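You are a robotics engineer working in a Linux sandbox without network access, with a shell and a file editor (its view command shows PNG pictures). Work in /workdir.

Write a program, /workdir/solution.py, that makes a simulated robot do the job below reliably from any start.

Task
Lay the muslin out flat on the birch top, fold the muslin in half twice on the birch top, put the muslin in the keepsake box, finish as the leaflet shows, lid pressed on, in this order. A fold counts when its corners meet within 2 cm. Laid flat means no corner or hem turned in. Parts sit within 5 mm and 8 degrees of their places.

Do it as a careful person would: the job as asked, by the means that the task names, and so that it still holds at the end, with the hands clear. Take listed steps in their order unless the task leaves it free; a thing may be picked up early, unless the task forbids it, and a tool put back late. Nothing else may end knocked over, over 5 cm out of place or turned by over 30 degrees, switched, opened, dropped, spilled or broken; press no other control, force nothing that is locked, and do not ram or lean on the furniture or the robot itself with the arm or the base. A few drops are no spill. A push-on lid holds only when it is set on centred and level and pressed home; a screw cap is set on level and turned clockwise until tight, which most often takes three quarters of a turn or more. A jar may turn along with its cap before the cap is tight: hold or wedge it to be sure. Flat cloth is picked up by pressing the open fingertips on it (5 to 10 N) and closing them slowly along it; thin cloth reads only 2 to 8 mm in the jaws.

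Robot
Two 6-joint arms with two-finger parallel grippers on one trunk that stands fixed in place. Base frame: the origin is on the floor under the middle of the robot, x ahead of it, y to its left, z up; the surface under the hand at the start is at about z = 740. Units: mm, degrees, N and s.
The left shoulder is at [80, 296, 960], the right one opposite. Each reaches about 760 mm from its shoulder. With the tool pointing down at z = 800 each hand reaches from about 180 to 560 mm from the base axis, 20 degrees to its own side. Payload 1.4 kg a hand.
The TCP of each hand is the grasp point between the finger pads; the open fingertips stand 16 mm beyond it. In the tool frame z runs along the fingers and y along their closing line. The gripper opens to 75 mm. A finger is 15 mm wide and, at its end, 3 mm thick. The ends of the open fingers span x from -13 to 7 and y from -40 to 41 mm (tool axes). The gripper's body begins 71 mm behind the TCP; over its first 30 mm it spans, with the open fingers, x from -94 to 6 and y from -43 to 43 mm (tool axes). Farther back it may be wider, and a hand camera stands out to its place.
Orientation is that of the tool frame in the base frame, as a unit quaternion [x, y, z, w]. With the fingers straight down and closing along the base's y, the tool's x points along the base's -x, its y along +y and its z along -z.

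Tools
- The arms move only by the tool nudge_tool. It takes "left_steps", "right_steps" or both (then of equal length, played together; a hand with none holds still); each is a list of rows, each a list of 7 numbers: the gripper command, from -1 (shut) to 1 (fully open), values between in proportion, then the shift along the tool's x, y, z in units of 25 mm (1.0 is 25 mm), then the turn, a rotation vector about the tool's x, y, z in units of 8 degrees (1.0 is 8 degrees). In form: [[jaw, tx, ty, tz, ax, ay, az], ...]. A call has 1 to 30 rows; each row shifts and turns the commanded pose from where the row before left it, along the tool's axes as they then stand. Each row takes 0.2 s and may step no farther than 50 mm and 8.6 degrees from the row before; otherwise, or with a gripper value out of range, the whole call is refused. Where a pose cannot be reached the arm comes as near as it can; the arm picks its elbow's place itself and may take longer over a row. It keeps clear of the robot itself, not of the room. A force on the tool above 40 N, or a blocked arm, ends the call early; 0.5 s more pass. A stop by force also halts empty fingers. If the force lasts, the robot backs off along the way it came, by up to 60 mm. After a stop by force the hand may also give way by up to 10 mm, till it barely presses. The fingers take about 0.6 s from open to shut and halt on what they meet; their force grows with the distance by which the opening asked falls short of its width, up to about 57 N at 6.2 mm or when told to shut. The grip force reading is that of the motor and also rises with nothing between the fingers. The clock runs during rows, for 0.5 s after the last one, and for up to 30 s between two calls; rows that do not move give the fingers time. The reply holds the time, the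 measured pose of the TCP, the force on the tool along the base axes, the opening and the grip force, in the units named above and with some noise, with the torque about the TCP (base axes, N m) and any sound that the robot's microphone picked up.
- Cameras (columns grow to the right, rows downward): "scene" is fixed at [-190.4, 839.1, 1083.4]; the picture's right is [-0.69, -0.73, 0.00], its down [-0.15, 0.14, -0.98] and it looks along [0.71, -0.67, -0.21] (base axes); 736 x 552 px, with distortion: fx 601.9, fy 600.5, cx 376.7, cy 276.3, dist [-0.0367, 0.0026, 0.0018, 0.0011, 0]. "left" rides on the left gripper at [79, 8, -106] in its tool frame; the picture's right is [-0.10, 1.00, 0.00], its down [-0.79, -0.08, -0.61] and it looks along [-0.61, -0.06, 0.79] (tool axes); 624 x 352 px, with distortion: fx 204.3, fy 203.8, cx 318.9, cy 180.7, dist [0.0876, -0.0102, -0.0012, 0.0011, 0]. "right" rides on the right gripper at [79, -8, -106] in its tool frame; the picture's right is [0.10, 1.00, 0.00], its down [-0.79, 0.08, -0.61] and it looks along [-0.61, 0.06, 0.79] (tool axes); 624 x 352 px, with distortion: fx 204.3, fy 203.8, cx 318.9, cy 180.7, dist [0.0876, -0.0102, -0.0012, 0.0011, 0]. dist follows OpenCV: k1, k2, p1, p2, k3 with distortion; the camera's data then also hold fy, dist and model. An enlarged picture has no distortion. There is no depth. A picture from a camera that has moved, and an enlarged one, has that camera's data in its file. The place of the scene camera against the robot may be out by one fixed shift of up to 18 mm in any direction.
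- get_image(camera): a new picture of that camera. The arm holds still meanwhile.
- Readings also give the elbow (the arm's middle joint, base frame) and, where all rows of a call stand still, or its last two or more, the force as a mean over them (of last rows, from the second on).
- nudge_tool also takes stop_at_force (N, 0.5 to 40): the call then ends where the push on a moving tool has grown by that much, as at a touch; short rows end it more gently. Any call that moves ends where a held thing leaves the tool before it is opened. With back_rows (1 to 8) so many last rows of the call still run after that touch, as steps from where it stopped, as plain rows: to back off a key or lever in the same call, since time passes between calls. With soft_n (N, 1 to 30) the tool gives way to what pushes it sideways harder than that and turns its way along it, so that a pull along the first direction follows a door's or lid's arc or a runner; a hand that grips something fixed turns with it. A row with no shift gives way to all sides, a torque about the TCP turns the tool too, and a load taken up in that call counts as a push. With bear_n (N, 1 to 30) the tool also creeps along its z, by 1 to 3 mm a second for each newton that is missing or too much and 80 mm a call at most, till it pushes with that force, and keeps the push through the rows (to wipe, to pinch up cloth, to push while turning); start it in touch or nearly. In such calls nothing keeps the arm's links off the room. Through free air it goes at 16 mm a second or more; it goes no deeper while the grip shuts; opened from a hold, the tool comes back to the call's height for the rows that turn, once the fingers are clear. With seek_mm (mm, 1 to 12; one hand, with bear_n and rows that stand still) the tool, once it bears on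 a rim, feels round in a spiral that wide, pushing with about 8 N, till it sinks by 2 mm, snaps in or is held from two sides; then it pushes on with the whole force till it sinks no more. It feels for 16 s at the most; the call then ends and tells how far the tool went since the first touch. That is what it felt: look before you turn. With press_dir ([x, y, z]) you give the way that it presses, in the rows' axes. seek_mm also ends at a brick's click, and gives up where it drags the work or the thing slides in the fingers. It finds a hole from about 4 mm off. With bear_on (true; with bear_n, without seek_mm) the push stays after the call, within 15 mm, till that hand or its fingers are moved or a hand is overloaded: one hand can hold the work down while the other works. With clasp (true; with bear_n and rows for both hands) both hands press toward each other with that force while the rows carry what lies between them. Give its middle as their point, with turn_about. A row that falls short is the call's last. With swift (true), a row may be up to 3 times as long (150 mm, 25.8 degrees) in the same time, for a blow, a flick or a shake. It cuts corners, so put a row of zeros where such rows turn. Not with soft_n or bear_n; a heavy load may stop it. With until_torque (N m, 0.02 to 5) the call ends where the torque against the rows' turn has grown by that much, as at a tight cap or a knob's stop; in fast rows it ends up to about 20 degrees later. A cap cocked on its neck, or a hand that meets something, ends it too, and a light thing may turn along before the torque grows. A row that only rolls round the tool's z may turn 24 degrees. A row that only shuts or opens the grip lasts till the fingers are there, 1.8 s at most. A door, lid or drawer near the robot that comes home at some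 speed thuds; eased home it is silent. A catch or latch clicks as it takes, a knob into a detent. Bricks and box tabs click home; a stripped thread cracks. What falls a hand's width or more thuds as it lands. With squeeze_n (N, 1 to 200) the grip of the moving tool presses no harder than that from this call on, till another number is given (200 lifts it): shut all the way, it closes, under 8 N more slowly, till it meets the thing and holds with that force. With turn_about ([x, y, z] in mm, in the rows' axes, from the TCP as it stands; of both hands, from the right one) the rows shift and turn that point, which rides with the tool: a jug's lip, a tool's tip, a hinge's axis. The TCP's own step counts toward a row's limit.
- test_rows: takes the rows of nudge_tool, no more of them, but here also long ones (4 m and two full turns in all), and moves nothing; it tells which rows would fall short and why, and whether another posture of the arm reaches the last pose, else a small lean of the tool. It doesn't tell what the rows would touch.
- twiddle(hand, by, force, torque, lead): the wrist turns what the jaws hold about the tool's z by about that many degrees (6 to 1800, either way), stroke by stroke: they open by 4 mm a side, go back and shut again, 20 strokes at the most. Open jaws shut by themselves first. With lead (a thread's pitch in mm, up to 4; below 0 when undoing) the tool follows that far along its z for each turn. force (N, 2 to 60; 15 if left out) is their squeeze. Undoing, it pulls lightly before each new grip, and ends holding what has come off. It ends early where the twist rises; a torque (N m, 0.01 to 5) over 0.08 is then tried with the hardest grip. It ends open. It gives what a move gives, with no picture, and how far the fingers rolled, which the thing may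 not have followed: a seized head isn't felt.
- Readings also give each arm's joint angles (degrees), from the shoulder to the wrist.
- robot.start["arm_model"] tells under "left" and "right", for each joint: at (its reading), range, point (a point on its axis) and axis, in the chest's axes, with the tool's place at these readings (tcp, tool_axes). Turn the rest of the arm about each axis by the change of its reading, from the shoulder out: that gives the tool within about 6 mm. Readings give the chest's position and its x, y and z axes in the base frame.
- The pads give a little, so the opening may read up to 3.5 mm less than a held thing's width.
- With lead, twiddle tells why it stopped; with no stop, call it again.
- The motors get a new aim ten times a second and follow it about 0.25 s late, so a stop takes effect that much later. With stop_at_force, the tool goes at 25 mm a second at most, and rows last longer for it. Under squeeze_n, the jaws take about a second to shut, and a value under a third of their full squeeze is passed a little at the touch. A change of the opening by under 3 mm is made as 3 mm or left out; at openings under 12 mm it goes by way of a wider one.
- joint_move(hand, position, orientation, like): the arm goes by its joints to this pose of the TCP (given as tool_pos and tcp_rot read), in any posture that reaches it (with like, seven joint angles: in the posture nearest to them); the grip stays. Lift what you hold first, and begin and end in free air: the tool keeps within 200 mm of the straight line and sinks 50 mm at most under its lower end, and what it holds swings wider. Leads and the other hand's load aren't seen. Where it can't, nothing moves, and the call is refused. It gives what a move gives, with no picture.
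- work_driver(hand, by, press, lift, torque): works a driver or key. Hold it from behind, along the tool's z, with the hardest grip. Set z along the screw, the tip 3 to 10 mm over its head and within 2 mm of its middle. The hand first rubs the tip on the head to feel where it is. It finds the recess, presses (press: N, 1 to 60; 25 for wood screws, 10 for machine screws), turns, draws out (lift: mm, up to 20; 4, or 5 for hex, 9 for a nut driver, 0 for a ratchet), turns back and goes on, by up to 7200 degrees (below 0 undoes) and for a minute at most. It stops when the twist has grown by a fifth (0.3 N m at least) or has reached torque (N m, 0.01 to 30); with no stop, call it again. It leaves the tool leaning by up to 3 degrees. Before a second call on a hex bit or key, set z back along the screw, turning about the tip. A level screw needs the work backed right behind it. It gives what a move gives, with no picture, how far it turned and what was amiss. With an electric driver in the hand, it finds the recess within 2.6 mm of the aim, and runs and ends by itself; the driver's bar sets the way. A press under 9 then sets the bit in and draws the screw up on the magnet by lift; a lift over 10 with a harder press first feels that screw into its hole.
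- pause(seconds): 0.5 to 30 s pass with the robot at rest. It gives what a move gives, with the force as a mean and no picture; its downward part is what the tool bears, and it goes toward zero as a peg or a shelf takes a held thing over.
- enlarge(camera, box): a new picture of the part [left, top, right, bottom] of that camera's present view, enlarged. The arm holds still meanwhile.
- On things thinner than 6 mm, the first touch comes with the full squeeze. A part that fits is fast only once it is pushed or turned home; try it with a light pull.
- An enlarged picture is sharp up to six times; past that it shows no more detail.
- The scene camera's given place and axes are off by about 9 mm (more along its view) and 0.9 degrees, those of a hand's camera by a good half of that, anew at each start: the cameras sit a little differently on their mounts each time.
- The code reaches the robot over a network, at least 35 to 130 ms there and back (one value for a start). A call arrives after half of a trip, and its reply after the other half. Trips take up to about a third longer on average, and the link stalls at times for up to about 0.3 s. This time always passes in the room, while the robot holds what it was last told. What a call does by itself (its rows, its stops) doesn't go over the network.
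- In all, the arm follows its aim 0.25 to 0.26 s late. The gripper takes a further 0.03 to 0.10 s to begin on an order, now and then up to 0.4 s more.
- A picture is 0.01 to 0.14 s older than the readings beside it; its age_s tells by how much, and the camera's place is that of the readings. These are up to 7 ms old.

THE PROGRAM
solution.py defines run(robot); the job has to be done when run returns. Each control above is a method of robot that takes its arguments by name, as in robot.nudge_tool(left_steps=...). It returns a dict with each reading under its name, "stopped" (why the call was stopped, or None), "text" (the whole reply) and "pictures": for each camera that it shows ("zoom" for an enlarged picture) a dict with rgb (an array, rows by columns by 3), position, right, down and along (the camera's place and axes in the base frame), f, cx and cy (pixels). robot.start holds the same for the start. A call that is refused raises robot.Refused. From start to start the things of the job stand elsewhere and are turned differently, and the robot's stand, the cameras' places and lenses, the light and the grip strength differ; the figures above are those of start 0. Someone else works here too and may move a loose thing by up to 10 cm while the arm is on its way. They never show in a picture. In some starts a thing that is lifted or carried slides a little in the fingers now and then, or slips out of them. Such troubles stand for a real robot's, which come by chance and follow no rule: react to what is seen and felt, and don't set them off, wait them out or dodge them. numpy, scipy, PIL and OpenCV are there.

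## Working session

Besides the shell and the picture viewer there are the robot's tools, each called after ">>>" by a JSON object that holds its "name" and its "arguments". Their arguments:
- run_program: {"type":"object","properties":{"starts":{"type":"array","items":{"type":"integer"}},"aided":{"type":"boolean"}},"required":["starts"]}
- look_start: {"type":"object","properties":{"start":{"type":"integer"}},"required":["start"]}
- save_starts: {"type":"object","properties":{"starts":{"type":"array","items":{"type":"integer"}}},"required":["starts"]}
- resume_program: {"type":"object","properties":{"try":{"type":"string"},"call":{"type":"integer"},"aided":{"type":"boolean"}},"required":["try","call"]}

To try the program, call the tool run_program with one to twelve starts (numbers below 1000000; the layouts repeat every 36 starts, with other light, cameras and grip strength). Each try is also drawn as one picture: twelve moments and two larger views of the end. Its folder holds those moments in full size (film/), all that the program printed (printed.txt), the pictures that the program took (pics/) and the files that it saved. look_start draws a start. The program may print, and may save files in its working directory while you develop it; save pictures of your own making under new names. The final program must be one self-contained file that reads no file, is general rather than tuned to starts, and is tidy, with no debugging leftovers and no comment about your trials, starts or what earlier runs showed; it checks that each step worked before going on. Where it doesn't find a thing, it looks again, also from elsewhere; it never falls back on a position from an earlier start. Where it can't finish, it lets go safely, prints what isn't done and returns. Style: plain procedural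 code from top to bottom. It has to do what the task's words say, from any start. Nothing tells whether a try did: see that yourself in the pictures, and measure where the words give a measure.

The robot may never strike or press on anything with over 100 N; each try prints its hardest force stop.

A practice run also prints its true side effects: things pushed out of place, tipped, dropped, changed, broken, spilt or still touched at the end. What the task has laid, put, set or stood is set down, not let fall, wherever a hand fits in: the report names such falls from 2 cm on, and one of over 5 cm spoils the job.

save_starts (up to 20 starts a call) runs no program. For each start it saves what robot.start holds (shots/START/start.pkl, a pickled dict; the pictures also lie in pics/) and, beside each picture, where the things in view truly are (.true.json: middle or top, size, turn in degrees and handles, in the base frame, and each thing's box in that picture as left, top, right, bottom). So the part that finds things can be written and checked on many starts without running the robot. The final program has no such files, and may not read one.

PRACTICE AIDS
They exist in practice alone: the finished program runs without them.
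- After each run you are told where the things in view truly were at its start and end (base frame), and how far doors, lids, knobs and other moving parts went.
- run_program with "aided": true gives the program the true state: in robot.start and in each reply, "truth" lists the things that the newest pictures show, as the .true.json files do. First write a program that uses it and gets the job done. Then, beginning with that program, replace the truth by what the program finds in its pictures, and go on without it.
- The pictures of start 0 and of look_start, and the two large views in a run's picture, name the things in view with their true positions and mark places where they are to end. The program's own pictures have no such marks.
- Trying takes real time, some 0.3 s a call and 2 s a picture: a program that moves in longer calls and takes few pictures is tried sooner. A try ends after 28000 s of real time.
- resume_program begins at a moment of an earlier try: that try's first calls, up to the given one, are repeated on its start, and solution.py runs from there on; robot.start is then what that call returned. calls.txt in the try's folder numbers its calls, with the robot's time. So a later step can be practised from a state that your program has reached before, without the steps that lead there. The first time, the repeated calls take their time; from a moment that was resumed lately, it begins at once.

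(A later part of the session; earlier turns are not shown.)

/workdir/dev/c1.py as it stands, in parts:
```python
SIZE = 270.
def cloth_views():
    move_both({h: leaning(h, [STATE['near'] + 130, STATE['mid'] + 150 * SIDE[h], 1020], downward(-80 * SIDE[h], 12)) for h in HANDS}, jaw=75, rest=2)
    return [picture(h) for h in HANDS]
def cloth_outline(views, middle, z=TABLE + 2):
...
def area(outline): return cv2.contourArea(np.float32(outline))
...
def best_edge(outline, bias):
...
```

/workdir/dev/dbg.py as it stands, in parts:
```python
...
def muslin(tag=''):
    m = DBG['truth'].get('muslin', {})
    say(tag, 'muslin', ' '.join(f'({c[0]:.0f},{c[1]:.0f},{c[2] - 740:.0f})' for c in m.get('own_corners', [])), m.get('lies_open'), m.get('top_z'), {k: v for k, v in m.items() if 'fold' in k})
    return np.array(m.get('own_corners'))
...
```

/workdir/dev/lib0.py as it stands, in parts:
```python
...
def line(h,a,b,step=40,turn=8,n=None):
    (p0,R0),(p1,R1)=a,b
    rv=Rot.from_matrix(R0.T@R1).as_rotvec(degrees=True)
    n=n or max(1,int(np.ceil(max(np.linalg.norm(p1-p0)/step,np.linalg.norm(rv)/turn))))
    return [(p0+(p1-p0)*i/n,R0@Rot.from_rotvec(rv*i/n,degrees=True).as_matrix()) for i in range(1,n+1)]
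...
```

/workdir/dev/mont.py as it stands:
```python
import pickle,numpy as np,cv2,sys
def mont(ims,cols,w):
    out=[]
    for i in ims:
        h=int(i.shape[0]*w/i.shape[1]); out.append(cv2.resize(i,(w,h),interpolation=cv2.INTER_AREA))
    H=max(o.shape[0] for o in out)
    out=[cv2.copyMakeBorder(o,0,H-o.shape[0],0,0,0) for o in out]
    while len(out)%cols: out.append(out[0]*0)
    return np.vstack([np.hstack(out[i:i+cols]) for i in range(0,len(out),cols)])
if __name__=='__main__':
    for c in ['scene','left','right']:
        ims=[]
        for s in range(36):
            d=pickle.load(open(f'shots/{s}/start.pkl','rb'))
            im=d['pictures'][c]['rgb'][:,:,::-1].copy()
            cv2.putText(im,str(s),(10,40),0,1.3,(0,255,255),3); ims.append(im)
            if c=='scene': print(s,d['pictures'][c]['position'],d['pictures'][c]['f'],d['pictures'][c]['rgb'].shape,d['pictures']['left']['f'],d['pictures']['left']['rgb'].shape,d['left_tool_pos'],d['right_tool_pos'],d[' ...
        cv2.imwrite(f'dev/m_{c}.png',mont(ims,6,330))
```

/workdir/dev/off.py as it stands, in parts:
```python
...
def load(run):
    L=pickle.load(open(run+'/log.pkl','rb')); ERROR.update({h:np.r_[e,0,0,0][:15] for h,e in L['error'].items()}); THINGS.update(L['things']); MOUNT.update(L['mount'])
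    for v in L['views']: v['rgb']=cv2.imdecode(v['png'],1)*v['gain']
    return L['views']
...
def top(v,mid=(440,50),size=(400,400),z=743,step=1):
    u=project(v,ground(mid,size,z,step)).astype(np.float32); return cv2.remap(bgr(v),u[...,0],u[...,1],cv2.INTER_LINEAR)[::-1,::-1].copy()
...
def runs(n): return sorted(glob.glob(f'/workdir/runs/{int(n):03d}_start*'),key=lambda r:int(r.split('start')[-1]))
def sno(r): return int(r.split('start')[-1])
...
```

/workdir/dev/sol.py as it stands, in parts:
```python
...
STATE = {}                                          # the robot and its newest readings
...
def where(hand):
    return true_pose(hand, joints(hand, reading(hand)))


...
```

>>> {"name": "run_program", "arguments": {"starts": [0,8,12,22,26,31,29,1,5,15,33,24], "aided": true}}

```text
start 0: the program ran to its end; ended at 263 s after 165 calls; force stops 0; side effects: none; picture: runs/013_start0/film.png
truly, at the start (base frame, mm): muslin middle [444.0, 51.0, 758.0], its own corners [[354.0, 88.0, 747.0], [394.0, 5.0, 741.0], [508.0, -1.0, 742.0], [453.0, 124.0, 741.0]], 21% lying open; birch top top [536.0, -5.0, 740.0], turned -90.0 degrees; keepsake box inside top [375.0, 315.0, 744.0], turned -90.0 degrees; little tray middle [563.0, -230.0, 756.0], turned -98.0 degrees; tooth tin middle [582.0, -390.0, 757.0], turned 61.0 degrees; toy brick middle [463.0, -378.0, 758.0], turned -91.0 degrees; keepsake lid middle [376.0, -148.0, 769.0], turned -102.0 degrees; room light switch middle [300.0, -483.0, 1150.0], slid to -0.0 (shut 0.0, open 4.0); keepsake box middle [375.0, 315.0, 775.0], turned -90.0 degrees; lid board middle [434.0, -245.0, 743.0], turned -98.0 degrees
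truly, at the end (base frame, mm): muslin middle [370.0, 82.0, 744.0], its own corners [[272.0, -58.0, 753.0], [317.0, 189.0, 741.0], [481.0, 227.0, 741.0], [502.0, -44.0, 744.0]], 81% lying open; birch top top [536.0, -5.0, 740.0], turned -90.0 degrees; little tray middle [563.0, -230.0, 756.0], turned -98.0 degrees; tooth tin middle [582.0, -390.0, 757.0], turned 61.0 degrees; toy brick middle [463.0, -378.0, 758.0], turned -91.0 degrees; keepsake lid middle [315.0, -242.0, 769.0], turned -90.0 degrees; keepsake box middle [375.0, 357.0, 775.0], turned -90.0 degrees; lid board middle [434.0, -245.0, 743.0], turned -98.0 degrees
truly, parts that move: room light switch slides from 0 (shut) to 4 (open) mm: -0 at the start, -0 to -0 on the way, -0 at the end; pink kit box left front ear turns from 90 (shut) to 0 (open) degrees: -0 at the start, -0 to -0 on the way, -0 at the end; pink kit box left back ear turns from 90 (shut) to 0 (open) degrees: 0 at the start, 0 to 0 on the way, 0 at the end; pink kit box left lid wing turns from 90 (shut) to 0 (open) degrees: 0 at the start, 0 to 0 on the way, 0 at the end; pink kit box left side turns from 90 (shut) to 0 (open) degrees: -0 at the start, -0 to -0 on the way, -0 at the end; pink kit box back wall turns from 90 (shut) to 0 (open) degrees: -0 at the start, -0 to -0 on the way, -0 at the end; pink kit box front wall turns from 90 (shut) to 0 (open) degrees: -0 at the start, -0 to -0 on the way, -0 at the end; pink kit box inner wall turns from 90 (shut) to 0 (open) degrees: -0 at the start, -0 to -0 on the way, -0 at the end

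start 8: the program ran to its end; ended at 231 s after 174 calls; force stops 0; side effects: none; picture: runs/013_start8/film.png
truly, at the start (base frame, mm): muslin middle [442.0, 42.0, 759.0], its own corners [[354.0, 62.0, 745.0], [389.0, 0.0, 741.0], [499.0, -11.0, 741.0], [450.0, 140.0, 741.0]], 22% lying open; birch top top [536.0, -5.0, 740.0], turned -90.0 degrees; keepsake box inside top [375.0, 315.0, 744.0], turned -90.0 degrees; little tray middle [590.0, -187.0, 756.0], turned 88.0 degrees; tooth tin middle [554.0, -401.0, 758.0], turned -119.0 degrees; toy brick middle [599.0, -337.0, 758.0], turned -117.0 degrees; keepsake lid middle [413.0, -205.0, 769.0], turned 0.0 degrees; keepsake box middle [375.0, 315.0, 775.0], turned -90.0 degrees; lid board middle [461.0, -268.0, 743.0], turned -91.0 degrees
truly, at the end (base frame, mm): muslin middle [364.0, 119.0, 747.0], its own corners [[532.0, 81.0, 743.0], [315.0, 6.0, 741.0], [243.0, 149.0, 760.0], [433.0, 108.0, 741.0]], 45% lying open; birch top top [536.0, -5.0, 740.0], turned -90.0 degrees; keepsake box inside top [368.0, 361.0, 744.0], turned -93.0 degrees; little tray middle [590.0, -187.0, 756.0], turned 88.0 degrees; tooth tin middle [554.0, -401.0, 758.0], turned -119.0 degrees; toy brick middle [599.0, -337.0, 758.0], turned -117.0 degrees; keepsake lid middle [315.0, -241.0, 769.0], turned 0.0 degrees; keepsake box middle [368.0, 361.0, 775.0], turned -93.0 degrees; lid board middle [461.0, -268.0, 743.0], turned -91.0 degrees; pink baby t-shirt middle [741.0, 88.0, 770.0], its own corners (two of the hem, then the upper outer ends) [[681.0, 52.0, 742.0], [722.0, 73.0, 741.0], [817.0, 38.0, 744.0], [698.0, 179.0, 741.0]], the middle of its top edge [816.0, 132.0, 749.0], 24%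 lying open
truly, parts that move: room light switch slides from 0 (shut) to 4 (open) mm: -0 at the start, -0 to -0 on the way, -0 at the end

start 12: the program ran to its end; ended at 189 s after 113 calls; force stops 0; side effects: muslin is still touched; picture: runs/013_start12/film.png
truly, at the start (base frame, mm): muslin middle [470.0, 42.0, 763.0], its own corners [[390.0, 89.0, 741.0], [411.0, -9.0, 740.0], [523.0, 19.0, 741.0], [496.0, 148.0, 741.0]], 23% lying open; birch top top [536.0, -5.0, 740.0], turned -90.0 degrees; keepsake box inside top [375.0, 315.0, 744.0], turned -90.0 degrees; little tray middle [580.0, -253.0, 756.0], turned -91.0 degrees; tooth tin middle [574.0, -395.0, 758.0], turned -91.0 degrees; toy brick middle [472.0, -402.0, 758.0], turned -91.0 degrees; keepsake lid middle [403.0, -177.0, 769.0], turned -72.0 degrees; room light switch middle [300.0, -483.0, 1150.0], slid to -0.0 (shut 0.0, open 4.0); keepsake box middle [375.0, 315.0, 775.0], turned -90.0 degrees; lid board middle [454.0, -283.0, 743.0], turned -91.0 degrees
truly, at the end (base frame, mm): muslin middle [614.0, 45.0, 928.0], its own corners [[583.0, -84.0, 850.0], [618.0, -18.0, 955.0], [609.0, 210.0, 998.0], [603.0, 109.0, 777.0]], 16% lying open; birch top top [536.0, -5.0, 740.0], turned -90.0 degrees; keepsake box inside top [375.0, 356.0, 744.0], turned -90.0 degrees; little tray middle [580.0, -253.0, 756.0], turned -91.0 degrees; tooth tin middle [574.0, -395.0, 758.0], turned -91.0 degrees; toy brick middle [472.0, -402.0, 758.0], turned -91.0 degrees; keepsake lid middle [312.0, -242.0, 768.0], turned -89.0 degrees; pink baby t-shirt middle [741.0, 88.0, 770.0], its own corners (two of the hem, then the upper outer ends) [[681.0, 52.0, 742.0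], [722.0, 73.0, 741.0], [817.0, 38.0, 744.0], [698.0, 179.0, 741.0]], the middle of its top edge [816.0, 132.0, 749.0], 24% lying open; leaflet middle [740.0, -262.0, 873.0], turned -89.0 degrees; leaflet middle [749.0, 470.0, 873.0], turned -90.0 degrees; keepsake box middle [375.0, 356.0, 775.0], turned -90.0 degrees; lid board middle [454.0, -283.0, 743.0], turned -91.0 degrees
truly, parts that move: room light switch slides from 0 (shut) to 4 (open) mm: -0 at the start, -0 to -0 on the way, -0 at the end
EXC Refused: row 6 steps farther than a row can; nothing moved

start 22: the program ran to its end; ended at 240 s after 156 calls; force stops 1, the hardest at 40 N; side effects: none; picture: runs/013_start22/film.png
truly, at the start (base frame, mm): muslin middle [480.0, 44.0, 760.0], its own corners [[392.0, 55.0, 746.0], [423.0, 11.0, 741.0], [543.0, -6.0, 742.0], [512.0, 146.0, 741.0]], 23% lying open; birch top top [536.0, -5.0, 740.0], turned -90.0 degrees; keepsake box inside top [375.0, 315.0, 744.0], turned -90.0 degrees; little tray middle [582.0, -243.0, 756.0], turned -89.0 degrees; tooth tin middle [545.0, -422.0, 756.0], turned -76.0 degrees; toy brick middle [389.0, -373.0, 758.0], turned -166.0 degrees; keepsake lid middle [369.0, -190.0, 768.0], turned -80.0 degrees; lid board middle [456.0, -277.0, 743.0], turned -89.0 degrees; keepsake box middle [375.0, 315.0, 775.0], turned -90.0 degrees
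truly, at the end (base frame, mm): muslin middle [325.0, 58.0, 752.0], its own corners [[320.0, -54.0, 748.0], [380.0, -21.0, 760.0], [398.0, 41.0, 765.0], [314.0, 177.0, 747.0]], 25% lying open; birch top top [536.0, -5.0, 740.0], turned -90.0 degrees; keepsake box inside top [373.0, 357.0, 744.0], turned -90.0 degrees; little tray middle [582.0, -243.0, 756.0], turned -89.0 degrees; tooth tin middle [545.0, -422.0, 756.0], turned -76.0 degrees; toy brick middle [389.0, -373.0, 758.0], turned -166.0 degrees; keepsake lid middle [313.0, -224.0, 768.0], turned -89.0 degrees; keepsake box middle [373.0, 357.0, 775.0], turned -90.0 degrees; lid board middle [456.0, -277.0, 743.0], turned -89.0 degrees
truly, parts that move: room light switch slides from 0 (shut) to 4 (open) mm: -0 at the start, -0 to -0 on the way, -0 at the end

start 26: the program ran to its end; ended at 203 s after 134 calls; force stops 2, the hardest at 49 N; side effects: keep box is still touched; muslin is still touched; picture: runs/013_start26/film.png
truly, at the start (base frame, mm): muslin middle [486.0, 31.0, 763.0], its own corners [[399.0, 41.0, 744.0], [445.0, -4.0, 741.0], [539.0, -44.0, 748.0], [494.0, 129.0, 743.0]], 21% lying open; birch top top [536.0, -5.0, 740.0], turned -90.0 degrees; keepsake box inside top [375.0, 315.0, 744.0], turned -90.0 degrees; little tray middle [599.0, -212.0, 755.0], turned 87.0 degrees; tooth tin middle [599.0, -374.0, 757.0], turned -76.0 degrees; toy brick middle [502.0, -390.0, 758.0], turned -15.0 degrees; keepsake lid middle [388.0, -153.0, 769.0], turned 66.0 degrees; keepsake box middle [375.0, 315.0, 775.0], turned -90.0 degrees; lid board middle [433.0, -262.0, 743.0], turned -90.0 degrees; pink baby t-shirt middle [741.0, 88.0, 770.0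], its own corners (two of the hem, then the upper outer ends) [[681.0, 52.0, 742.0], [722.0, 73.0, 741.0], [817.0, 38.0, 744.0], [698.0, 179.0, 741.0]], the middle of its top edge [816.0, 132.0, 749.0], 24% lying open
truly, at the end (base frame, mm): muslin middle [594.0, -20.0, 861.0], its own corners [[646.0, -34.0, 782.0], [610.0, -37.0, 1001.0], [612.0, -49.0, 799.0], [532.0, -7.0, 741.0]], 19% lying open; birch top top [536.0, -5.0, 740.0], turned -90.0 degrees; keepsake box inside top [720.0, 222.0, 1017.0], turned -114.0 degrees; little tray middle [599.0, -212.0, 755.0], turned 87.0 degrees; tooth tin middle [599.0, -374.0, 757.0], turned -76.0 degrees; toy brick middle [502.0, -390.0, 758.0], turned -15.0 degrees; keepsake lid middle [312.0, -243.0, 769.0], turned 90.0 degrees; keepsake box middle [708.0, 224.0, 1045.0], turned -114.0 degrees; pink baby t-shirt middle [741.0, 88.0, 770.0], its own corners (two of the hem, then the upper outer ends) [[681.0, 52.0, 742.0], [722.0, 73.0, 741.0], [817.0, 38.0, 744.0], [698.0, 179.0, 741.0]], the middle of its top edge [816.0, 132.0, 749.0], 24% lying open; leaflet middle [749.0, -275.0, 873.0], turned -90.0 degrees; leaflet middle [749.0, 470.0, 873.0], turned -90.0 degrees; lid board middle [433.0, -262.0, 743.0], turned -90.0 degrees
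truly, parts that move: room light switch slides from 0 (shut) to 4 (open) mm: -0 at the start, -0 to -0 on the way, -0 at the end
EXC Refused: row 5 steps farther than a row can; nothing moved

start 31: the program ran to its end; ended at 223 s after 150 calls; force stops 1, the hardest at 40 N; side effects: muslin is still touched; picture: runs/013_start31/film.png
truly, at the start (base frame, mm): muslin middle [441.0, 32.0, 762.0], its own corners [[361.0, 60.0, 741.0], [390.0, -15.0, 741.0], [501.0, -31.0, 741.0], [474.0, 121.0, 741.0]], 23% lying open; birch top top [536.0, -5.0, 740.0], turned -90.0 degrees; keepsake box inside top [375.0, 315.0, 744.0], turned -90.0 degrees; little tray middle [562.0, -208.0, 756.0], turned -82.0 degrees; tooth tin middle [590.0, -371.0, 758.0], turned -149.0 degrees; toy brick middle [471.0, -403.0, 752.0], turned 97.0 degrees; keepsake lid middle [390.0, -238.0, 769.0], turned -82.0 degrees; keepsake box middle [375.0, 315.0, 775.0], turned -90.0 degrees; lid board middle [441.0, -256.0, 743.0], turned -82.0 degrees
truly, at the end (base frame, mm): muslin middle [595.0, 83.0, 931.0], its own corners [[603.0, 221.0, 996.0], [580.0, 112.0, 818.0], [601.0, -62.0, 1003.0], [598.0, 71.0, 815.0]], 20% lying open; birch top top [536.0, -5.0, 740.0], turned -90.0 degrees; little tray middle [562.0, -208.0, 756.0], turned -82.0 degrees; tooth tin middle [590.0, -371.0, 758.0], turned -149.0 degrees; toy brick middle [471.0, -403.0, 752.0], turned 97.0 degrees; keepsake lid middle [311.0, -242.0, 769.0], turned -90.0 degrees; pink baby t-shirt middle [741.0, 88.0, 770.0], its own corners (two of the hem, then the upper outer ends) [[681.0, 52.0, 742.0], [722.0, 73.0, 741.0], [817.0, 38.0, 744.0], [698.0, 179.0, 741.0]], the middle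 of its top edge [816.0, 132.0, 749.0], 24% lying open; leaflet middle [741.0, -236.0, 873.0], turned -90.0 degrees; leaflet middle [749.0, 470.0, 873.0], turned -90.0 degrees; keepsake box middle [377.0, 357.0, 775.0], turned -90.0 degrees; lid board middle [441.0, -256.0, 743.0], turned -82.0 degrees
truly, parts that move: room light switch slides from 0 (shut) to 4 (open) mm: -0 at the start, -0 to -0 on the way, -0 at the end
EXC Refused: row 4 steps farther than a row can; nothing moved

start 29: the program ran to its end; ended at 206 s after 134 calls; force stops 0; side effects: muslin is still touched; picture: runs/013_start29/film.png
truly, at the start (base frame, mm): muslin middle [473.0, 27.0, 759.0], its own corners [[389.0, 49.0, 745.0], [432.0, -26.0, 741.0], [535.0, 10.0, 741.0], [506.0, 140.0, 741.0]], 24% lying open; birch top top [536.0, -5.0, 740.0], turned -90.0 degrees; keepsake box inside top [375.0, 315.0, 744.0], turned -90.0 degrees; little tray middle [608.0, -179.0, 755.0], turned -89.0 degrees; tooth tin middle [568.0, -394.0, 758.0], turned -88.0 degrees; toy brick middle [510.0, -414.0, 758.0], turned 73.0 degrees; keepsake lid middle [430.0, -158.0, 769.0], turned 174.0 degrees; keepsake box middle [375.0, 315.0, 775.0], turned -90.0 degrees; lid board middle [443.0, -288.0, 743.0], turned -88.0 degrees
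truly, at the end (base frame, mm): muslin middle [614.0, 122.0, 944.0], its own corners [[600.0, -50.0, 1008.0], [642.0, 173.0, 984.0], [593.0, 259.0, 815.0], [607.0, 207.0, 997.0]], 18% lying open; birch top top [536.0, -5.0, 740.0], turned -90.0 degrees; little tray middle [608.0, -179.0, 755.0], turned -89.0 degrees; tooth tin middle [568.0, -394.0, 758.0], turned -88.0 degrees; toy brick middle [510.0, -414.0, 758.0], turned 73.0 degrees; keepsake lid middle [309.0, -242.0, 768.0], turned 180.0 degrees; pink baby t-shirt middle [741.0, 88.0, 770.0], its own corners (two of the hem, then the upper outer ends) [[681.0, 52.0, 742.0], [722.0, 73.0, 741.0], [817.0, 38.0, 744.0], [698.0, 179.0, 741.0]], the middle of its top edge [816.0, 132.0, 749.0], 24% lying open; leaflet middle [749.0, -275.0, 873.0], turned -90.0 degrees; leaflet middle [749.0, 470.0, 873.0], turned -90.0 degrees; keepsake box middle [372.0, 356.0, 775.0], turned -90.0 degrees; lid board middle [443.0, -288.0, 743.0], turned -88.0 degrees
truly, parts that move: room light switch slides from 0 (shut) to 4 (open) mm: -0 at the start, -0 to -0 on the way, -0 at the end
EXC Refused: row 3 steps farther than a row can; nothing moved

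start 1: the program ran to its end; ended at 251 s after 164 calls; force stops 1, the hardest at 40 N; side effects: none; picture: runs/013_start1/film.png
truly, at the start (base frame, mm): muslin middle [498.0, 35.0, 757.0], its own corners [[409.0, 68.0, 747.0], [444.0, -17.0, 741.0], [557.0, -56.0, 743.0], [523.0, 100.0, 742.0]], 26% lying open; birch top top [536.0, -5.0, 740.0], turned -90.0 degrees; keepsake box inside top [375.0, 315.0, 744.0], turned -90.0 degrees; little tray middle [573.0, -213.0, 756.0], turned -110.0 degrees; tooth tin middle [591.0, -372.0, 758.0], turned -119.0 degrees; toy brick middle [407.0, -381.0, 758.0], turned 104.0 degrees; keepsake lid middle [345.0, -224.0, 769.0], turned -7.0 degrees; keepsake box middle [375.0, 315.0, 775.0], turned -90.0 degrees; lid board middle [435.0, -260.0, 743.0], turned -91.0 degrees
truly, at the end (base frame, mm): muslin middle [356.0, 66.0, 750.0], its own corners [[288.0, -71.0, 741.0], [447.0, 53.0, 764.0], [279.0, 228.0, 749.0], [440.0, 67.0, 741.0]], 37% lying open; birch top top [536.0, -5.0, 740.0], turned -90.0 degrees; little tray middle [573.0, -213.0, 756.0], turned -110.0 degrees; tooth tin middle [591.0, -372.0, 758.0], turned -119.0 degrees; toy brick middle [407.0, -381.0, 758.0], turned 104.0 degrees; keepsake lid middle [314.0, -232.0, 769.0], turned 0.0 degrees; keepsake box middle [376.0, 357.0, 775.0], turned -90.0 degrees; lid board middle [435.0, -260.0, 743.0], turned -91.0 degrees
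truly, parts that move: pink kit box left back ear turns from 90 (shut) to 0 (open) degrees: 0 at the start, 0 to 0 on the way, 0 at the end; pink kit box left lid wing turns from 90 (shut) to 0 (open) degrees: 0 at the start, 0 to 0 on the way, 0 at the end; pink kit box left side turns from 90 (shut) to 0 (open) degrees: -0 at the start, -0 to -0 on the way, -0 at the end; pink kit box left front ear turns from 90 (shut) to 0 (open) degrees: -0 at the start, -0 to -0 on the way, -0 at the end; pink kit box front wall turns from 90 (shut) to 0 (open) degrees: -0 at the start, -0 to -0 on the way, -0 at the end; pink kit box back wall turns from 90 (shut) to 0 (open) degrees: -0 at the start, -0 to -0 on the way, -0 at the end

start 5: the program ran to its end; ended at 227 s after 160 calls; force stops 0; side effects: none; picture: runs/013_start5/film.png
truly, at the start (base frame, mm): muslin middle [499.0, -53.0, 762.0], its own corners [[408.0, -51.0, 745.0], [457.0, -103.0, 741.0], [556.0, -121.0, 747.0], [508.0, 37.0, 741.0]], 21% lying open; birch top top [536.0, -105.0, 740.0], turned -90.0 degrees; keepsake box inside top [375.0, 215.0, 744.0], turned -90.0 degrees; little tray middle [582.0, -334.0, 756.0], turned -92.0 degrees; tooth tin middle [530.0, -485.0, 758.0], turned 79.0 degrees; toy brick middle [609.0, -488.0, 758.0], turned 168.0 degrees; keepsake lid middle [389.0, -266.0, 769.0], turned 14.0 degrees; keepsake box middle [375.0, 215.0, 775.0], turned -90.0 degrees; lid board middle [455.0, -361.0, 743.0], turned -92.0 degrees
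truly, at the end (base frame, mm): muslin middle [399.0, -32.0, 749.0], its own corners [[500.0, 79.0, 741.0], [388.0, -43.0, 746.0], [337.0, -128.0, 741.0], [471.0, 6.0, 743.0]], 39% lying open; birch top top [536.0, -105.0, 740.0], turned -90.0 degrees; little tray middle [582.0, -334.0, 756.0], turned -92.0 degrees; tooth tin middle [530.0, -485.0, 758.0], turned 79.0 degrees; toy brick middle [609.0, -488.0, 758.0], turned 167.0 degrees; keepsake lid middle [315.0, -342.0, 769.0], turned 0.0 degrees; keepsake box middle [371.0, 259.0, 775.0], turned -91.0 degrees; lid board middle [455.0, -361.0, 743.0], turned -92.0 degrees; pink baby t-shirt middle [741.0, -12.0, 770.0], its own corners (two of the hem, then the upper outer ends) [[681.0, -48.0, 742.0], [722.0, -27.0, 741.0], [817.0, -62.0, 744.0], [698.0, 79.0, 741.0]], the middle of its top edge [816.0, 32.0, 749.0], 24% lying open; leaflet middle [749.0, 370.0, 873.0], turned -90.0 degrees

start 15: the program ran to its end; ended at 210 s after 158 calls; force stops 4, the hardest at 45 N; side effects: none; picture: runs/013_start15/film.png
truly, at the start (base frame, mm): muslin middle [418.0, 49.0, 760.0], its own corners [[330.0, 61.0, 746.0], [362.0, 12.0, 741.0], [499.0, -8.0, 741.0], [436.0, 132.0, 741.0]], 24% lying open; birch top top [486.0, -5.0, 740.0], turned -90.0 degrees; keepsake box inside top [325.0, 315.0, 744.0], turned -90.0 degrees; little tray middle [532.0, -231.0, 756.0], turned 86.0 degrees; tooth tin middle [491.0, -408.0, 758.0], turned -28.0 degrees; toy brick middle [400.0, -401.0, 758.0], turned -76.0 degrees; keepsake lid middle [344.0, -251.0, 769.0], turned -87.0 degrees; room light switch middle [250.0, -483.0, 1150.0], slid to -0.0 (shut 0.0, open 4.0); keepsake box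 middle [325.0, 315.0, 775.0], turned -90.0 degrees; lid board middle [393.0, -274.0, 743.0], turned -87.0 degrees; pink baby t-shirt middle [691.0, 88.0, 770.0], its own corners (two of the hem, then the upper outer ends) [[631.0, 52.0, 742.0], [672.0, 73.0, 741.0], [767.0, 38.0, 744.0], [648.0, 179.0, 741.0]], the middle of its top edge [766.0, 132.0, 749.0], 24% lying open; leaflet middle [696.0, -280.0, 873.0], turned -91.0 degrees
truly, at the end (base frame, mm): muslin middle [327.0, 144.0, 750.0], its own corners [[349.0, 176.0, 741.0], [237.0, 234.0, 741.0], [325.0, 22.0, 746.0], [461.0, 87.0, 743.0]], 38% lying open; birch top top [486.0, -5.0, 740.0], turned -90.0 degrees; little tray middle [532.0, -231.0, 756.0], turned 86.0 degrees; tooth tin middle [491.0, -408.0, 758.0], turned -28.0 degrees; toy brick middle [400.0, -401.0, 758.0], turned -76.0 degrees; keepsake lid middle [248.0, -245.0, 768.0], turned -90.0 degrees; keepsake box middle [371.0, 305.0, 775.0], turned -128.0 degrees; pink baby t-shirt middle [691.0, 88.0, 770.0], its own corners (two of the hem, then the upper outer ends) [[631.0, 52.0, 742.0], [672.0, 73.0, 741.0], [767.0, 38.0, 744.0], [648.0, 179.0, 741.0]], the middle of its top edge [766.0, 132.0, 749.0], 24% lying open; lid board middle [393.0, -274.0, 743.0], turned -87.0 degrees; leaflet middle [696.0, -280.0, 873.0], turned -91.0 degrees
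truly, parts that move: room light switch slides from 0 (shut) to 4 (open) mm: -0 at the start, -0 to -0 on the way, -0 at the end; pink kit box lid turns from 90 (shut) to 0 (open) degrees: -0 at the start, -0 to -0 on the way, -0 at the end; pink kit box lid flap turns from 90 (shut) to 0 (open) degrees: 0 at the start, 0 to 0 on the way, 0 at the end

start 33: the program ran to its end; ended at 204 s after 150 calls; force stops 0; side effects: none; picture: runs/013_start33/film.png
truly, at the start (base frame, mm): muslin middle [388.0, 41.0, 758.0], its own corners [[286.0, 65.0, 744.0], [332.0, -32.0, 741.0], [446.0, -41.0, 742.0], [432.0, 124.0, 741.0]], 27% lying open; birch top top [436.0, -5.0, 740.0], turned -90.0 degrees; keepsake box inside top [275.0, 315.0, 744.0], turned -90.0 degrees; little tray middle [465.0, -157.0, 756.0], turned -91.0 degrees; tooth tin middle [466.0, -319.0, 758.0], turned -78.0 degrees; toy brick middle [326.0, -409.0, 756.0], turned -111.0 degrees; keepsake lid middle [266.0, -228.0, 769.0], turned -173.0 degrees; keepsake box middle [275.0, 315.0, 775.0], turned -90.0 degrees; lid board middle [338.0, -264.0, 743.0], turned -90.0 degrees; pink baby t-shirt middle [641.0, 88.0, 770.0], its own corners (two of the hem, then the upper outer ends) [[581.0, 52.0, 742.0], [622.0, 73.0, 741.0], [717.0, 38.0, 744.0], [598.0, 179.0, 741.0]], the middle of its top edge [716.0, 132.0, 749.0], 24% lying open; leaflet middle [641.0, -280.0, 873.0], turned -90.0 degrees; leaflet middle [649.0, 470.0, 873.0], turned -90.0 degrees
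truly, at the end (base frame, mm): muslin middle [345.0, 47.0, 747.0], its own corners [[204.0, -96.0, 753.0], [334.0, 96.0, 741.0], [501.0, 152.0, 743.0], [296.0, 152.0, 749.0]], 53% lying open; birch top top [436.0, -5.0, 740.0], turned -90.0 degrees; keepsake box inside top [274.0, 358.0, 744.0], turned -90.0 degrees; little tray middle [465.0, -157.0, 756.0], turned -91.0 degrees; tooth tin middle [466.0, -319.0, 758.0], turned -78.0 degrees; toy brick middle [326.0, -409.0, 756.0], turned -111.0 degrees; keepsake lid middle [232.0, -239.0, 769.0], turned -178.0 degrees; keepsake box middle [274.0, 358.0, 775.0], turned -90.0 degrees; lid board middle [338.0, -264.0, 743.0], turned -90.0 degrees; pink baby t-shirt middle [641.0, 88.0, 770.0], its own corners (two of the hem, then the upper outer ends) [[581.0, 52.0, 742.0], [622.0, 73.0, 741.0], [717.0, 38.0, 744.0], [598.0, 179.0, 741.0]], the middle of its top edge [716.0, 132.0, 749.0], 24% lying open
truly, parts that move: room light switch slides from 0 (shut) to 4 (open) mm: -0 at the start, -0 to -0 on the way, -0 at the end; pink kit box left back ear turns from 90 (shut) to 0 (open) degrees: 0 at the start, 0 to 0 on the way, 0 at the end; pink kit box left lid wing turns from 90 (shut) to 0 (open) degrees: 0 at the start, 0 to 0 on the way, 0 at the end; pink kit box left side turns from 90 (shut) to 0 (open) degrees: -0 at the start, -0 to -0 on the way, -0 at the end; pink kit box left front ear turns from 90 (shut) to 0 (open) degrees: -0 at the start, -0 to -0 on the way, -0 at the end; pink kit box back wall turns from 90 (shut) to 0 (open) degrees: -0 at the start, -0 to -0 on the way, -0 at the end

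start 24: the program ran to its end; ended at 142 s after 101 calls; force stops 0; side effects: muslin is still touched; picture: runs/013_start24/film.png
truly, at the start (base frame, mm): muslin middle [409.0, -50.0, 759.0], its own corners [[326.0, 11.0, 745.0], [357.0, -77.0, 742.0], [435.0, -159.0, 741.0], [426.0, 24.0, 740.0]], 24% lying open; keepsake box inside top [375.0, 215.0, 744.0], turned -90.0 degrees; little tray middle [568.0, -363.0, 756.0], turned -98.0 degrees; tooth tin middle [547.0, -517.0, 758.0], turned -102.0 degrees; toy brick middle [487.0, -509.0, 758.0], turned 159.0 degrees; keepsake lid middle [394.0, -347.0, 769.0], turned -98.0 degrees; room light switch middle [300.0, -583.0, 1150.0], slid to -0.0 (shut 0.0, open 4.0); keepsake box middle [375.0, 215.0, 775.0], turned -90.0 degrees; lid board middle [438.0, -378.0, 743.0], turned -98.0 degrees
truly, at the end (base frame, mm): muslin middle [621.0, 17.0, 957.0], its own corners [[604.0, -158.0, 1009.0], [651.0, -43.0, 833.0], [627.0, 71.0, 890.0], [594.0, 35.0, 939.0]], 15% lying open; birch top top [536.0, -105.0, 740.0], turned -90.0 degrees; keepsake box inside top [369.0, 261.0, 744.0], turned -91.0 degrees; little tray middle [568.0, -363.0, 756.0], turned -98.0 degrees; tooth tin middle [547.0, -517.0, 758.0], turned -102.0 degrees; toy brick middle [487.0, -509.0, 758.0], turned 159.0 degrees; keepsake lid middle [311.0, -341.0, 769.0], turned -91.0 degrees; pink baby t-shirt middle [741.0, -12.0, 770.0], its own corners (two of the hem, then the upper outer ends) [[681.0, -48.0, 742.0], [722.0, -27.0, 741.0], [817.0, -62.0, 744.0], [698.0, 79.0, 741.0]], the middle of its top edge [816.0, 32.0, 749.0], 24% lying open; leaflet middle [731.0, -363.0, 873.0], turned -90.0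 degrees; leaflet middle [749.0, 370.0, 873.0], turned -90.0 degrees; keepsake box middle [369.0, 261.0, 775.0], turned -91.0 degrees; lid board middle [438.0, -378.0, 743.0], turned -98.0 degrees
truly, parts that move: room light switch slides from 0 (shut) to 4 (open) mm: -0 at the start, -0 to -0 on the way, -0 at the end
EXC Refused: row 4 steps farther than a row can; nothing moved
```

```bash
cd /workdir/dev && cat > vlook.py <<'E'
from off import *
exec(open('c1.py').read())
R=runs(sys.argv[1])[slice(*map(int,sys.argv[2].split(':')))]; N=int(sys.argv[3]) if len(sys.argv)>3 else 6
ims=[]
for r in R:
    V=load(r); st=pickle.load(open(r+'/log.pkl','rb'))['state']; STATE.update(st); mid=(st['near']+110,st['mid'])
    O=[v for v in V if 'cloth_views' in v['tag']]; row=[]
    for k in range(0,len(O)-1,2):
        o=cloth_outline(O[k:k+2],mid); a,b=(top(v,mid,(440,440)) for v in O[k:k+2]); im=np.where((a.max(2)>70)[...,None],a,b).copy()
        px=lambda p:(int(220-(p[1]-mid[1])),int(220-(p[0]-mid[0])))
        m=O[k]['truth'].get('muslin',{})
        for j,c in enumerate(m.get('own_corners',[])): cv2.circle(im,px(c),4,(0,0,255),-1); cv2.putText(im,str(j),px(c),0,.8,(0,0,255),2)
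        e=best_edge(o,{-1:0,1:.7})
        if e: cv2.line(im,px(e[2]['left']),px(e[2]['right']),(0,255,255),2)
        cv2.putText(im,f"{sno(r)} {area(o)/270**2:.2f}",(4,28),0,1,(0,255,255),2); row.append(im)
    ims+=(row+[row[0]*0]*N)[:N]
cv2.imwrite('a.png',mont(ims,N,1380//N))
E
OMP_NUM_THREADS=1 python3 vlook.py 13 0:6; cp a.png b.png;  OMP_NUM_THREADS=1 python3 vlook.py 13 6:12; grep -h "sync\|!!" ../runs/013_start{0,26,15,22}/out.txt | cut -c1-420
```

```text
[56 t77] sync left [ 0.2 -0.1  0.  -0.1  0.1  0. ] [-0.1  0.1  0.2  0.1  0.1 -0.1]
[59 t83] sync right [ 0.2  0.2  0.1  0.1 -0.   0.2] [-0.  -0.   0.1 -0.1 -0.1 -0.2]
[104 t162]   !! nudge_tool ['stopped in row 2 (right hand): the held thing left the tool; the commanded pose is now the measured one'] ['_run_module_as_main', '_run_code', 'flatten', 'pinch'] ('left', array([-27.6,  25.3, 136.5,  14.7,   5.1,  56.2]), array([ 27.6,  22.1,   0. , 135.2,  20.3,  84.6, -55.8])) ('right', array([ 52.5,  34. , 118.8,  17.1,  -1.1, -22.5]), array([ 52.3,  31.3,   0. , 118.2,  20.1,  88.7, 
[56 t78] sync left [ 0.3 -0.   0.2 -0.3 -0.1  0.1] [-0.1 -0.   0.2  0.  -0.1  0.1]
[59 t85] sync right [-0.  -0.   0.1 -0.   0.1  0.3] [-0.1  0.1 -0.1  0.2 -0.1 -0.1]
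[103 t160]   !! nudge_tool ['stopped in row 5 (right hand): the held thing left the tool; the commanded pose is now the measured one'] ['_run_module_as_main', '_run_code', 'flatten', 'pinch'] ('left', array([-33.4,  40.1, 108.8,  27.6,   7.7,  78.6]), array([ 33.4,  37.3,   0. , 107.5,  28.3,  83.2, -78.4])) ('right', array([ 46.9,  38.8, 112. ,  24. ,  -2.7,  -5.3]), array([ 46.8,  36.1,   0. , 111.2,  26.9,  86.8, 
[121 t184]   !! nudge_tool ['stopped in row 3 (left hand): the force on the tool passed its limit at 40 N (the readings are from after the stop); the commanded pose is now the measured one'] ['_run_module_as_main', '_run_code', 'flatten', 'pinch', 'move_both'] ('left', array([-10.5,  10.2, 147. ,  15.3,   6.3,  50.4]), array([ 10.3,   8.1,   0. , 146.2,  17.7,  83.3, -50.7])) ('right', array([ 49.4,  54.2,  72.4,  50
[124 t187]   !! nudge_tool ['stopped in row 5 (left hand): the force on the tool passed its limit at 49 N (the readings are from after the stop); the commanded pose is now the measured one'] ['_run_module_as_main', '_run_code', 'flatten', 'pinch', 'move_both'] ('left', array([-10.6,  18.9, 148.7,   5.4,   6.3,  50.3]), array([ 10.5,  10.4,   0. , 146.8,  15.7,  84.5, -50.2])) ('right', array([ 49.4,  58.1,  73.8,  45
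[59 t78] sync left [ 0.2  0.4 -0.2 -0.   0.1  0. ] [-0.   0.1  0.   0.1 -0.1  0. ]
[62 t85] sync right [-0.   0.1 -0.   0.  -0.2 -0.1] [-0.2  0.   0.1  0.  -0.1 -0.1]
[86 t125]   !! nudge_tool ["left hand out of reach, approached as far as the arm can: row 1 (row 1: the arm would meet the robot's body; short by 4.0 mm and 1.0 degrees)"] ['_run_code', 'flatten', 'pinch', 'home_in', 'move_both'] ('left', array([-37.4,   8. , 151.1,   7.5,   0.1,  10.4]), array([ 36.4,   4.9,   0. , 150.8,  10. ,  88.7, -11.3])) ('right', array([ 53.3,  49.4,  82. ,  43.2,  -8.4, -62.8]), array([ 53.
[87 t125]   !! nudge_tool ["left hand out of reach, approached as far as the arm can: row 1 (row 1: the arm would meet the robot's body; short by 4.0 mm and 0.0 degrees)"] ['_run_code', 'flatten', 'pinch', 'home_in', 'move_both'] ('left', array([-36.8,   6.1, 150.9,   9. ,   0.8,  10.9]), array([ 36.4,   4.9,   0. , 150.9,  10. ,  88.7, -11.3]))
[88 t126]   !! nudge_tool ["left hand out of reach, approached as far as the arm can: row 1 (row 1: the arm would meet the robot's body; short by 7.0 mm and 0.0 degrees)"] ['_run_module_as_main', '_run_code', 'flatten', 'pinch', 'move_both'] ('left', array([-36.4,  13. , 152.7,   0.2,   1.3,  11.3]), array([ 36.4,   4.9,   0. , 150.9,  10. ,  88.7, -11.3])) ('right', array([ 53.2,  51.8,  83.1,  38.8,  -8.6, -62.3]),
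[97 t140]   !! nudge_tool ["left hand out of reach, approached as far as the arm can: row 3 (row 3: the arm would meet the robot's body; short by 4.0 mm and 0.0 degrees)"] ['_run_module_as_main', '_run_code', 'flatten', 'pinch', 'move_both'] ('left', array([-34.8,   4.7, 152.8,   8.6,   1.1,  13.8]), array([ 35.1,   3.5,   0. , 152.5,   9.8,  89.3, -13.5])) ('right', array([ 52.9,  48.9,  81.4,  43.6,  -8.6, -62. ]),
[99 t142]   !! nudge_tool ["left hand out of reach, approached as far as the arm can: row 1 (row 1: the arm would meet the robot's body; short by 4.0 mm and 0.0 degrees)"] ['_run_code', 'flatten', 'pinch', 'home_in', 'move_both'] ('left', array([-34.8,   4.4, 152.8,   8.7,   1. ,  13.7]), array([ 35. ,   3.7,   0. , 152.5,   9.8,  89.3, -13.5])) ('right', array([ 53. ,  48.9,  81.4,  43.5,  -8.5, -61.9]), array([ 53.
[102 t145]   !! nudge_tool ["left hand out of reach, approached as far as the arm can: row 1 (row 1: the arm would meet the robot's body; short by 6.0 mm and 0.0 degrees)"] ['_run_module_as_main', '_run_code', 'flatten', 'pinch', 'move_both'] ('left', array([-34.8,  13.1, 154.6,  -1.5,   1. ,  13.7]), array([ 35.1,   3.7,   0. , 152.5,   9.7,  89.3, -13.4])) ('right', array([ 53. ,  52.2,  82. ,  39.7,  -8.8, -62. ])
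[113 t158]   !! nudge_tool ["left hand out of reach, approached as far as the arm can: row 1 (row 1: the arm would meet the robot's body; short by 6.0 mm and 0.0 degrees)"] ['_run_code', 'flatten', 'pinch', 'home_in', 'move_both'] ('left', array([-34.8,   4.4, 155.3,   7. ,   0.8,  13.8]), array([ 34.6,   1.9,   0. , 153.8,  10.1,  88.5, -13.9]))
[116 t161]   !! nudge_tool ["left hand out of reach, approached as far as the arm can: row 1 (row 1: the arm would meet the robot's body; short by 6.0 mm and 0.0 degrees)"] ['_run_module_as_main', '_run_code', 'flatten', 'pinch', 'move_both'] ('left', array([-34.7,  11.9, 156.3,  -2. ,   1.2,  14. ]), array([ 34.5,   2.1,   0. , 153.9,   9.6,  88.5, -13.9])) ('right', array([ 53.5,  52. ,  83. ,  38.8,  -8.5, -61.3])
[128 t179]   !! nudge_tool ["left hand out of reach, approached as far as the arm can: row 1 (row 1: the arm would meet the robot's body; short by 5.0 mm and 1.0 degrees)"] ['_run_code', 'flatten', 'pinch', 'home_in', 'move_both'] ('left', array([-31.9,   4.6, 154.8,   7.7,   1.6,  19.1]), array([ 32.3,   2.4,   0. , 154. ,   9.4,  88.1, -18.4])) ('right', array([ 53.4,  49.7,  81.3,  43.2,  -8.3, -59.3]), array([ 53
[132 t182]   !! nudge_tool ["left hand out of reach, approached as far as the arm can: row 1 (row 1: the arm would meet the robot's body; short by 6.0 mm and 0.0 degrees)"] ['_run_module_as_main', '_run_code', 'flatten', 'pinch', 'move_both'] ('left', array([-32.2,  12.2, 156. ,  -1.9,   1.8,  18.7]), array([ 32.2,   2.4,   0. , 154. ,   9.4,  88. , -18.4])) ('right', array([ 53.4,  51.9,  83. ,  38.4,  -8.5, -58.9])
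[143 t197]   !! nudge_tool ['stopped in row 3 (left hand): the force on the tool passed its limit at 45 N (the readings are from after the stop); the commanded pose is now the measured one'] ['_run_module_as_main', '_run_code', 'flatten', 'pinch', 'move_both'] ('left', array([-16.8,  15.1, 139.2,  12.2,   2.5,  24. ]), array([ 17.3,   5.5,   0. , 134.6,  27.4,  87.6, -23.7])) ('right', array([ 37.4,  74.3,  36.5,  61
[144 t198]   !! nudge_tool ['stopped in row 3 (left hand): the force on the tool passed its limit at 45 N (the readings are from after the stop); the commanded pose is now the measured one'] ['_run_code', 'flatten', 'pinch', 'home_in', 'move_both'] ('left', array([-16.9,  13.5, 138.7,  14.5,   2.5,  24. ]), array([ 17.7,   5.9,   0. , 134.5,  29.5,  88.3, -22.8])) ('right', array([ 37.4,  73.9,  36.8,  61.6, -43.3, -
[145 t199]   !! nudge_tool ['stopped in row 4 (left hand): the force on the tool passed its limit at 44 N (the readings are from after the stop); the commanded pose is now the measured one'] ['_run_code', 'flatten', 'pinch', 'home_in', 'move_both'] ('left', array([-17. ,  13.5, 138.7,  14.8,   2.4,  23.8]), array([ 17.8,   6.2,   0. , 134.4,  31.8,  88.4, -22.6])) ('right', array([ 37.4,  74. ,  36.8,  61.7, -43.3, -
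[146 t201]   !! nudge_tool ['stopped in row 5 (left hand): the force on the tool passed its limit at 40 N (the readings are from after the stop); the commanded pose is now the measured one'] ['_run_module_as_main', '_run_code', 'flatten', 'pinch', 'move_both'] ('left', array([-17.7,  11.2, 137.2,  24. ,   1.6,  22.7]), array([ 17.7,   8.6,   0. , 134.8,  30.4,  89.7, -22.5])) ('right', array([ 37.4,  74.2,  40.6,  56
[56 t78] sync left [ 0.2  0.4  0.1 -0.1 -0.   0.4] [-0.1  0.   0.2 -0.1  0.2 -0.2]
[59 t84] sync right [ 0.2  0.2  0.1 -0.  -0.1  0.3] [-0.2  0.1 -0.1  0.2 -0.  -0.1]
[104 t164]   !! nudge_tool ['stopped in row 2 (left hand): the held thing left the tool; the commanded pose is now the measured one'] ['_run_module_as_main', '_run_code', 'flatten', 'pinch'] ('left', array([-28.3,  27.3, 134. ,  15.1,   7.2,  52.1]), array([ 28.2,  24. ,   0. , 132.4,  20.2,  82.7, -52. ])) ('right', array([ 50.8,  36. , 114.9,  19.5,  -3.1, -27.6]), array([ 50.8,  33.7,   0. , 114.3,  21.5,  87.4, -
[134 t209]   !! nudge_tool ['stopped in row 4 (right hand): the held thing left the tool; the commanded pose is now the measured one'] ['_run_module_as_main', '_run_code', 'flatten', 'pinch'] ('left', array([-29.2,  26.6, 135.2,  15. ,   6.9,  50.8]), array([ 29.2,  22.8,   0. , 133.6,  21.5,  82.2, -50. ])) ('right', array([ 51.4,  35. , 116.9,  18.6,  -2.9, -27.2]), array([ 51. ,  32.7,   0. , 116.3,  21. ,  86.5, 
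[145 t223]   !! nudge_tool ['stopped in row 3 (left hand): the force on the tool passed its limit at 40 N (the readings are from after the stop); the commanded pose is now the measured one'] ['_run_module_as_main', '_run_code', 'flatten', 'pinch'] ('left', array([-30.3,  25.7, 136.8,  12. ,   4.4,  22.9]), array([ 30.4,  22.1,   0. , 135.7,  16.7,  85.6, -23. ])) ('right', array([ 44.7,  46.7,  94.2,  32.3,  -6.6, -6
```

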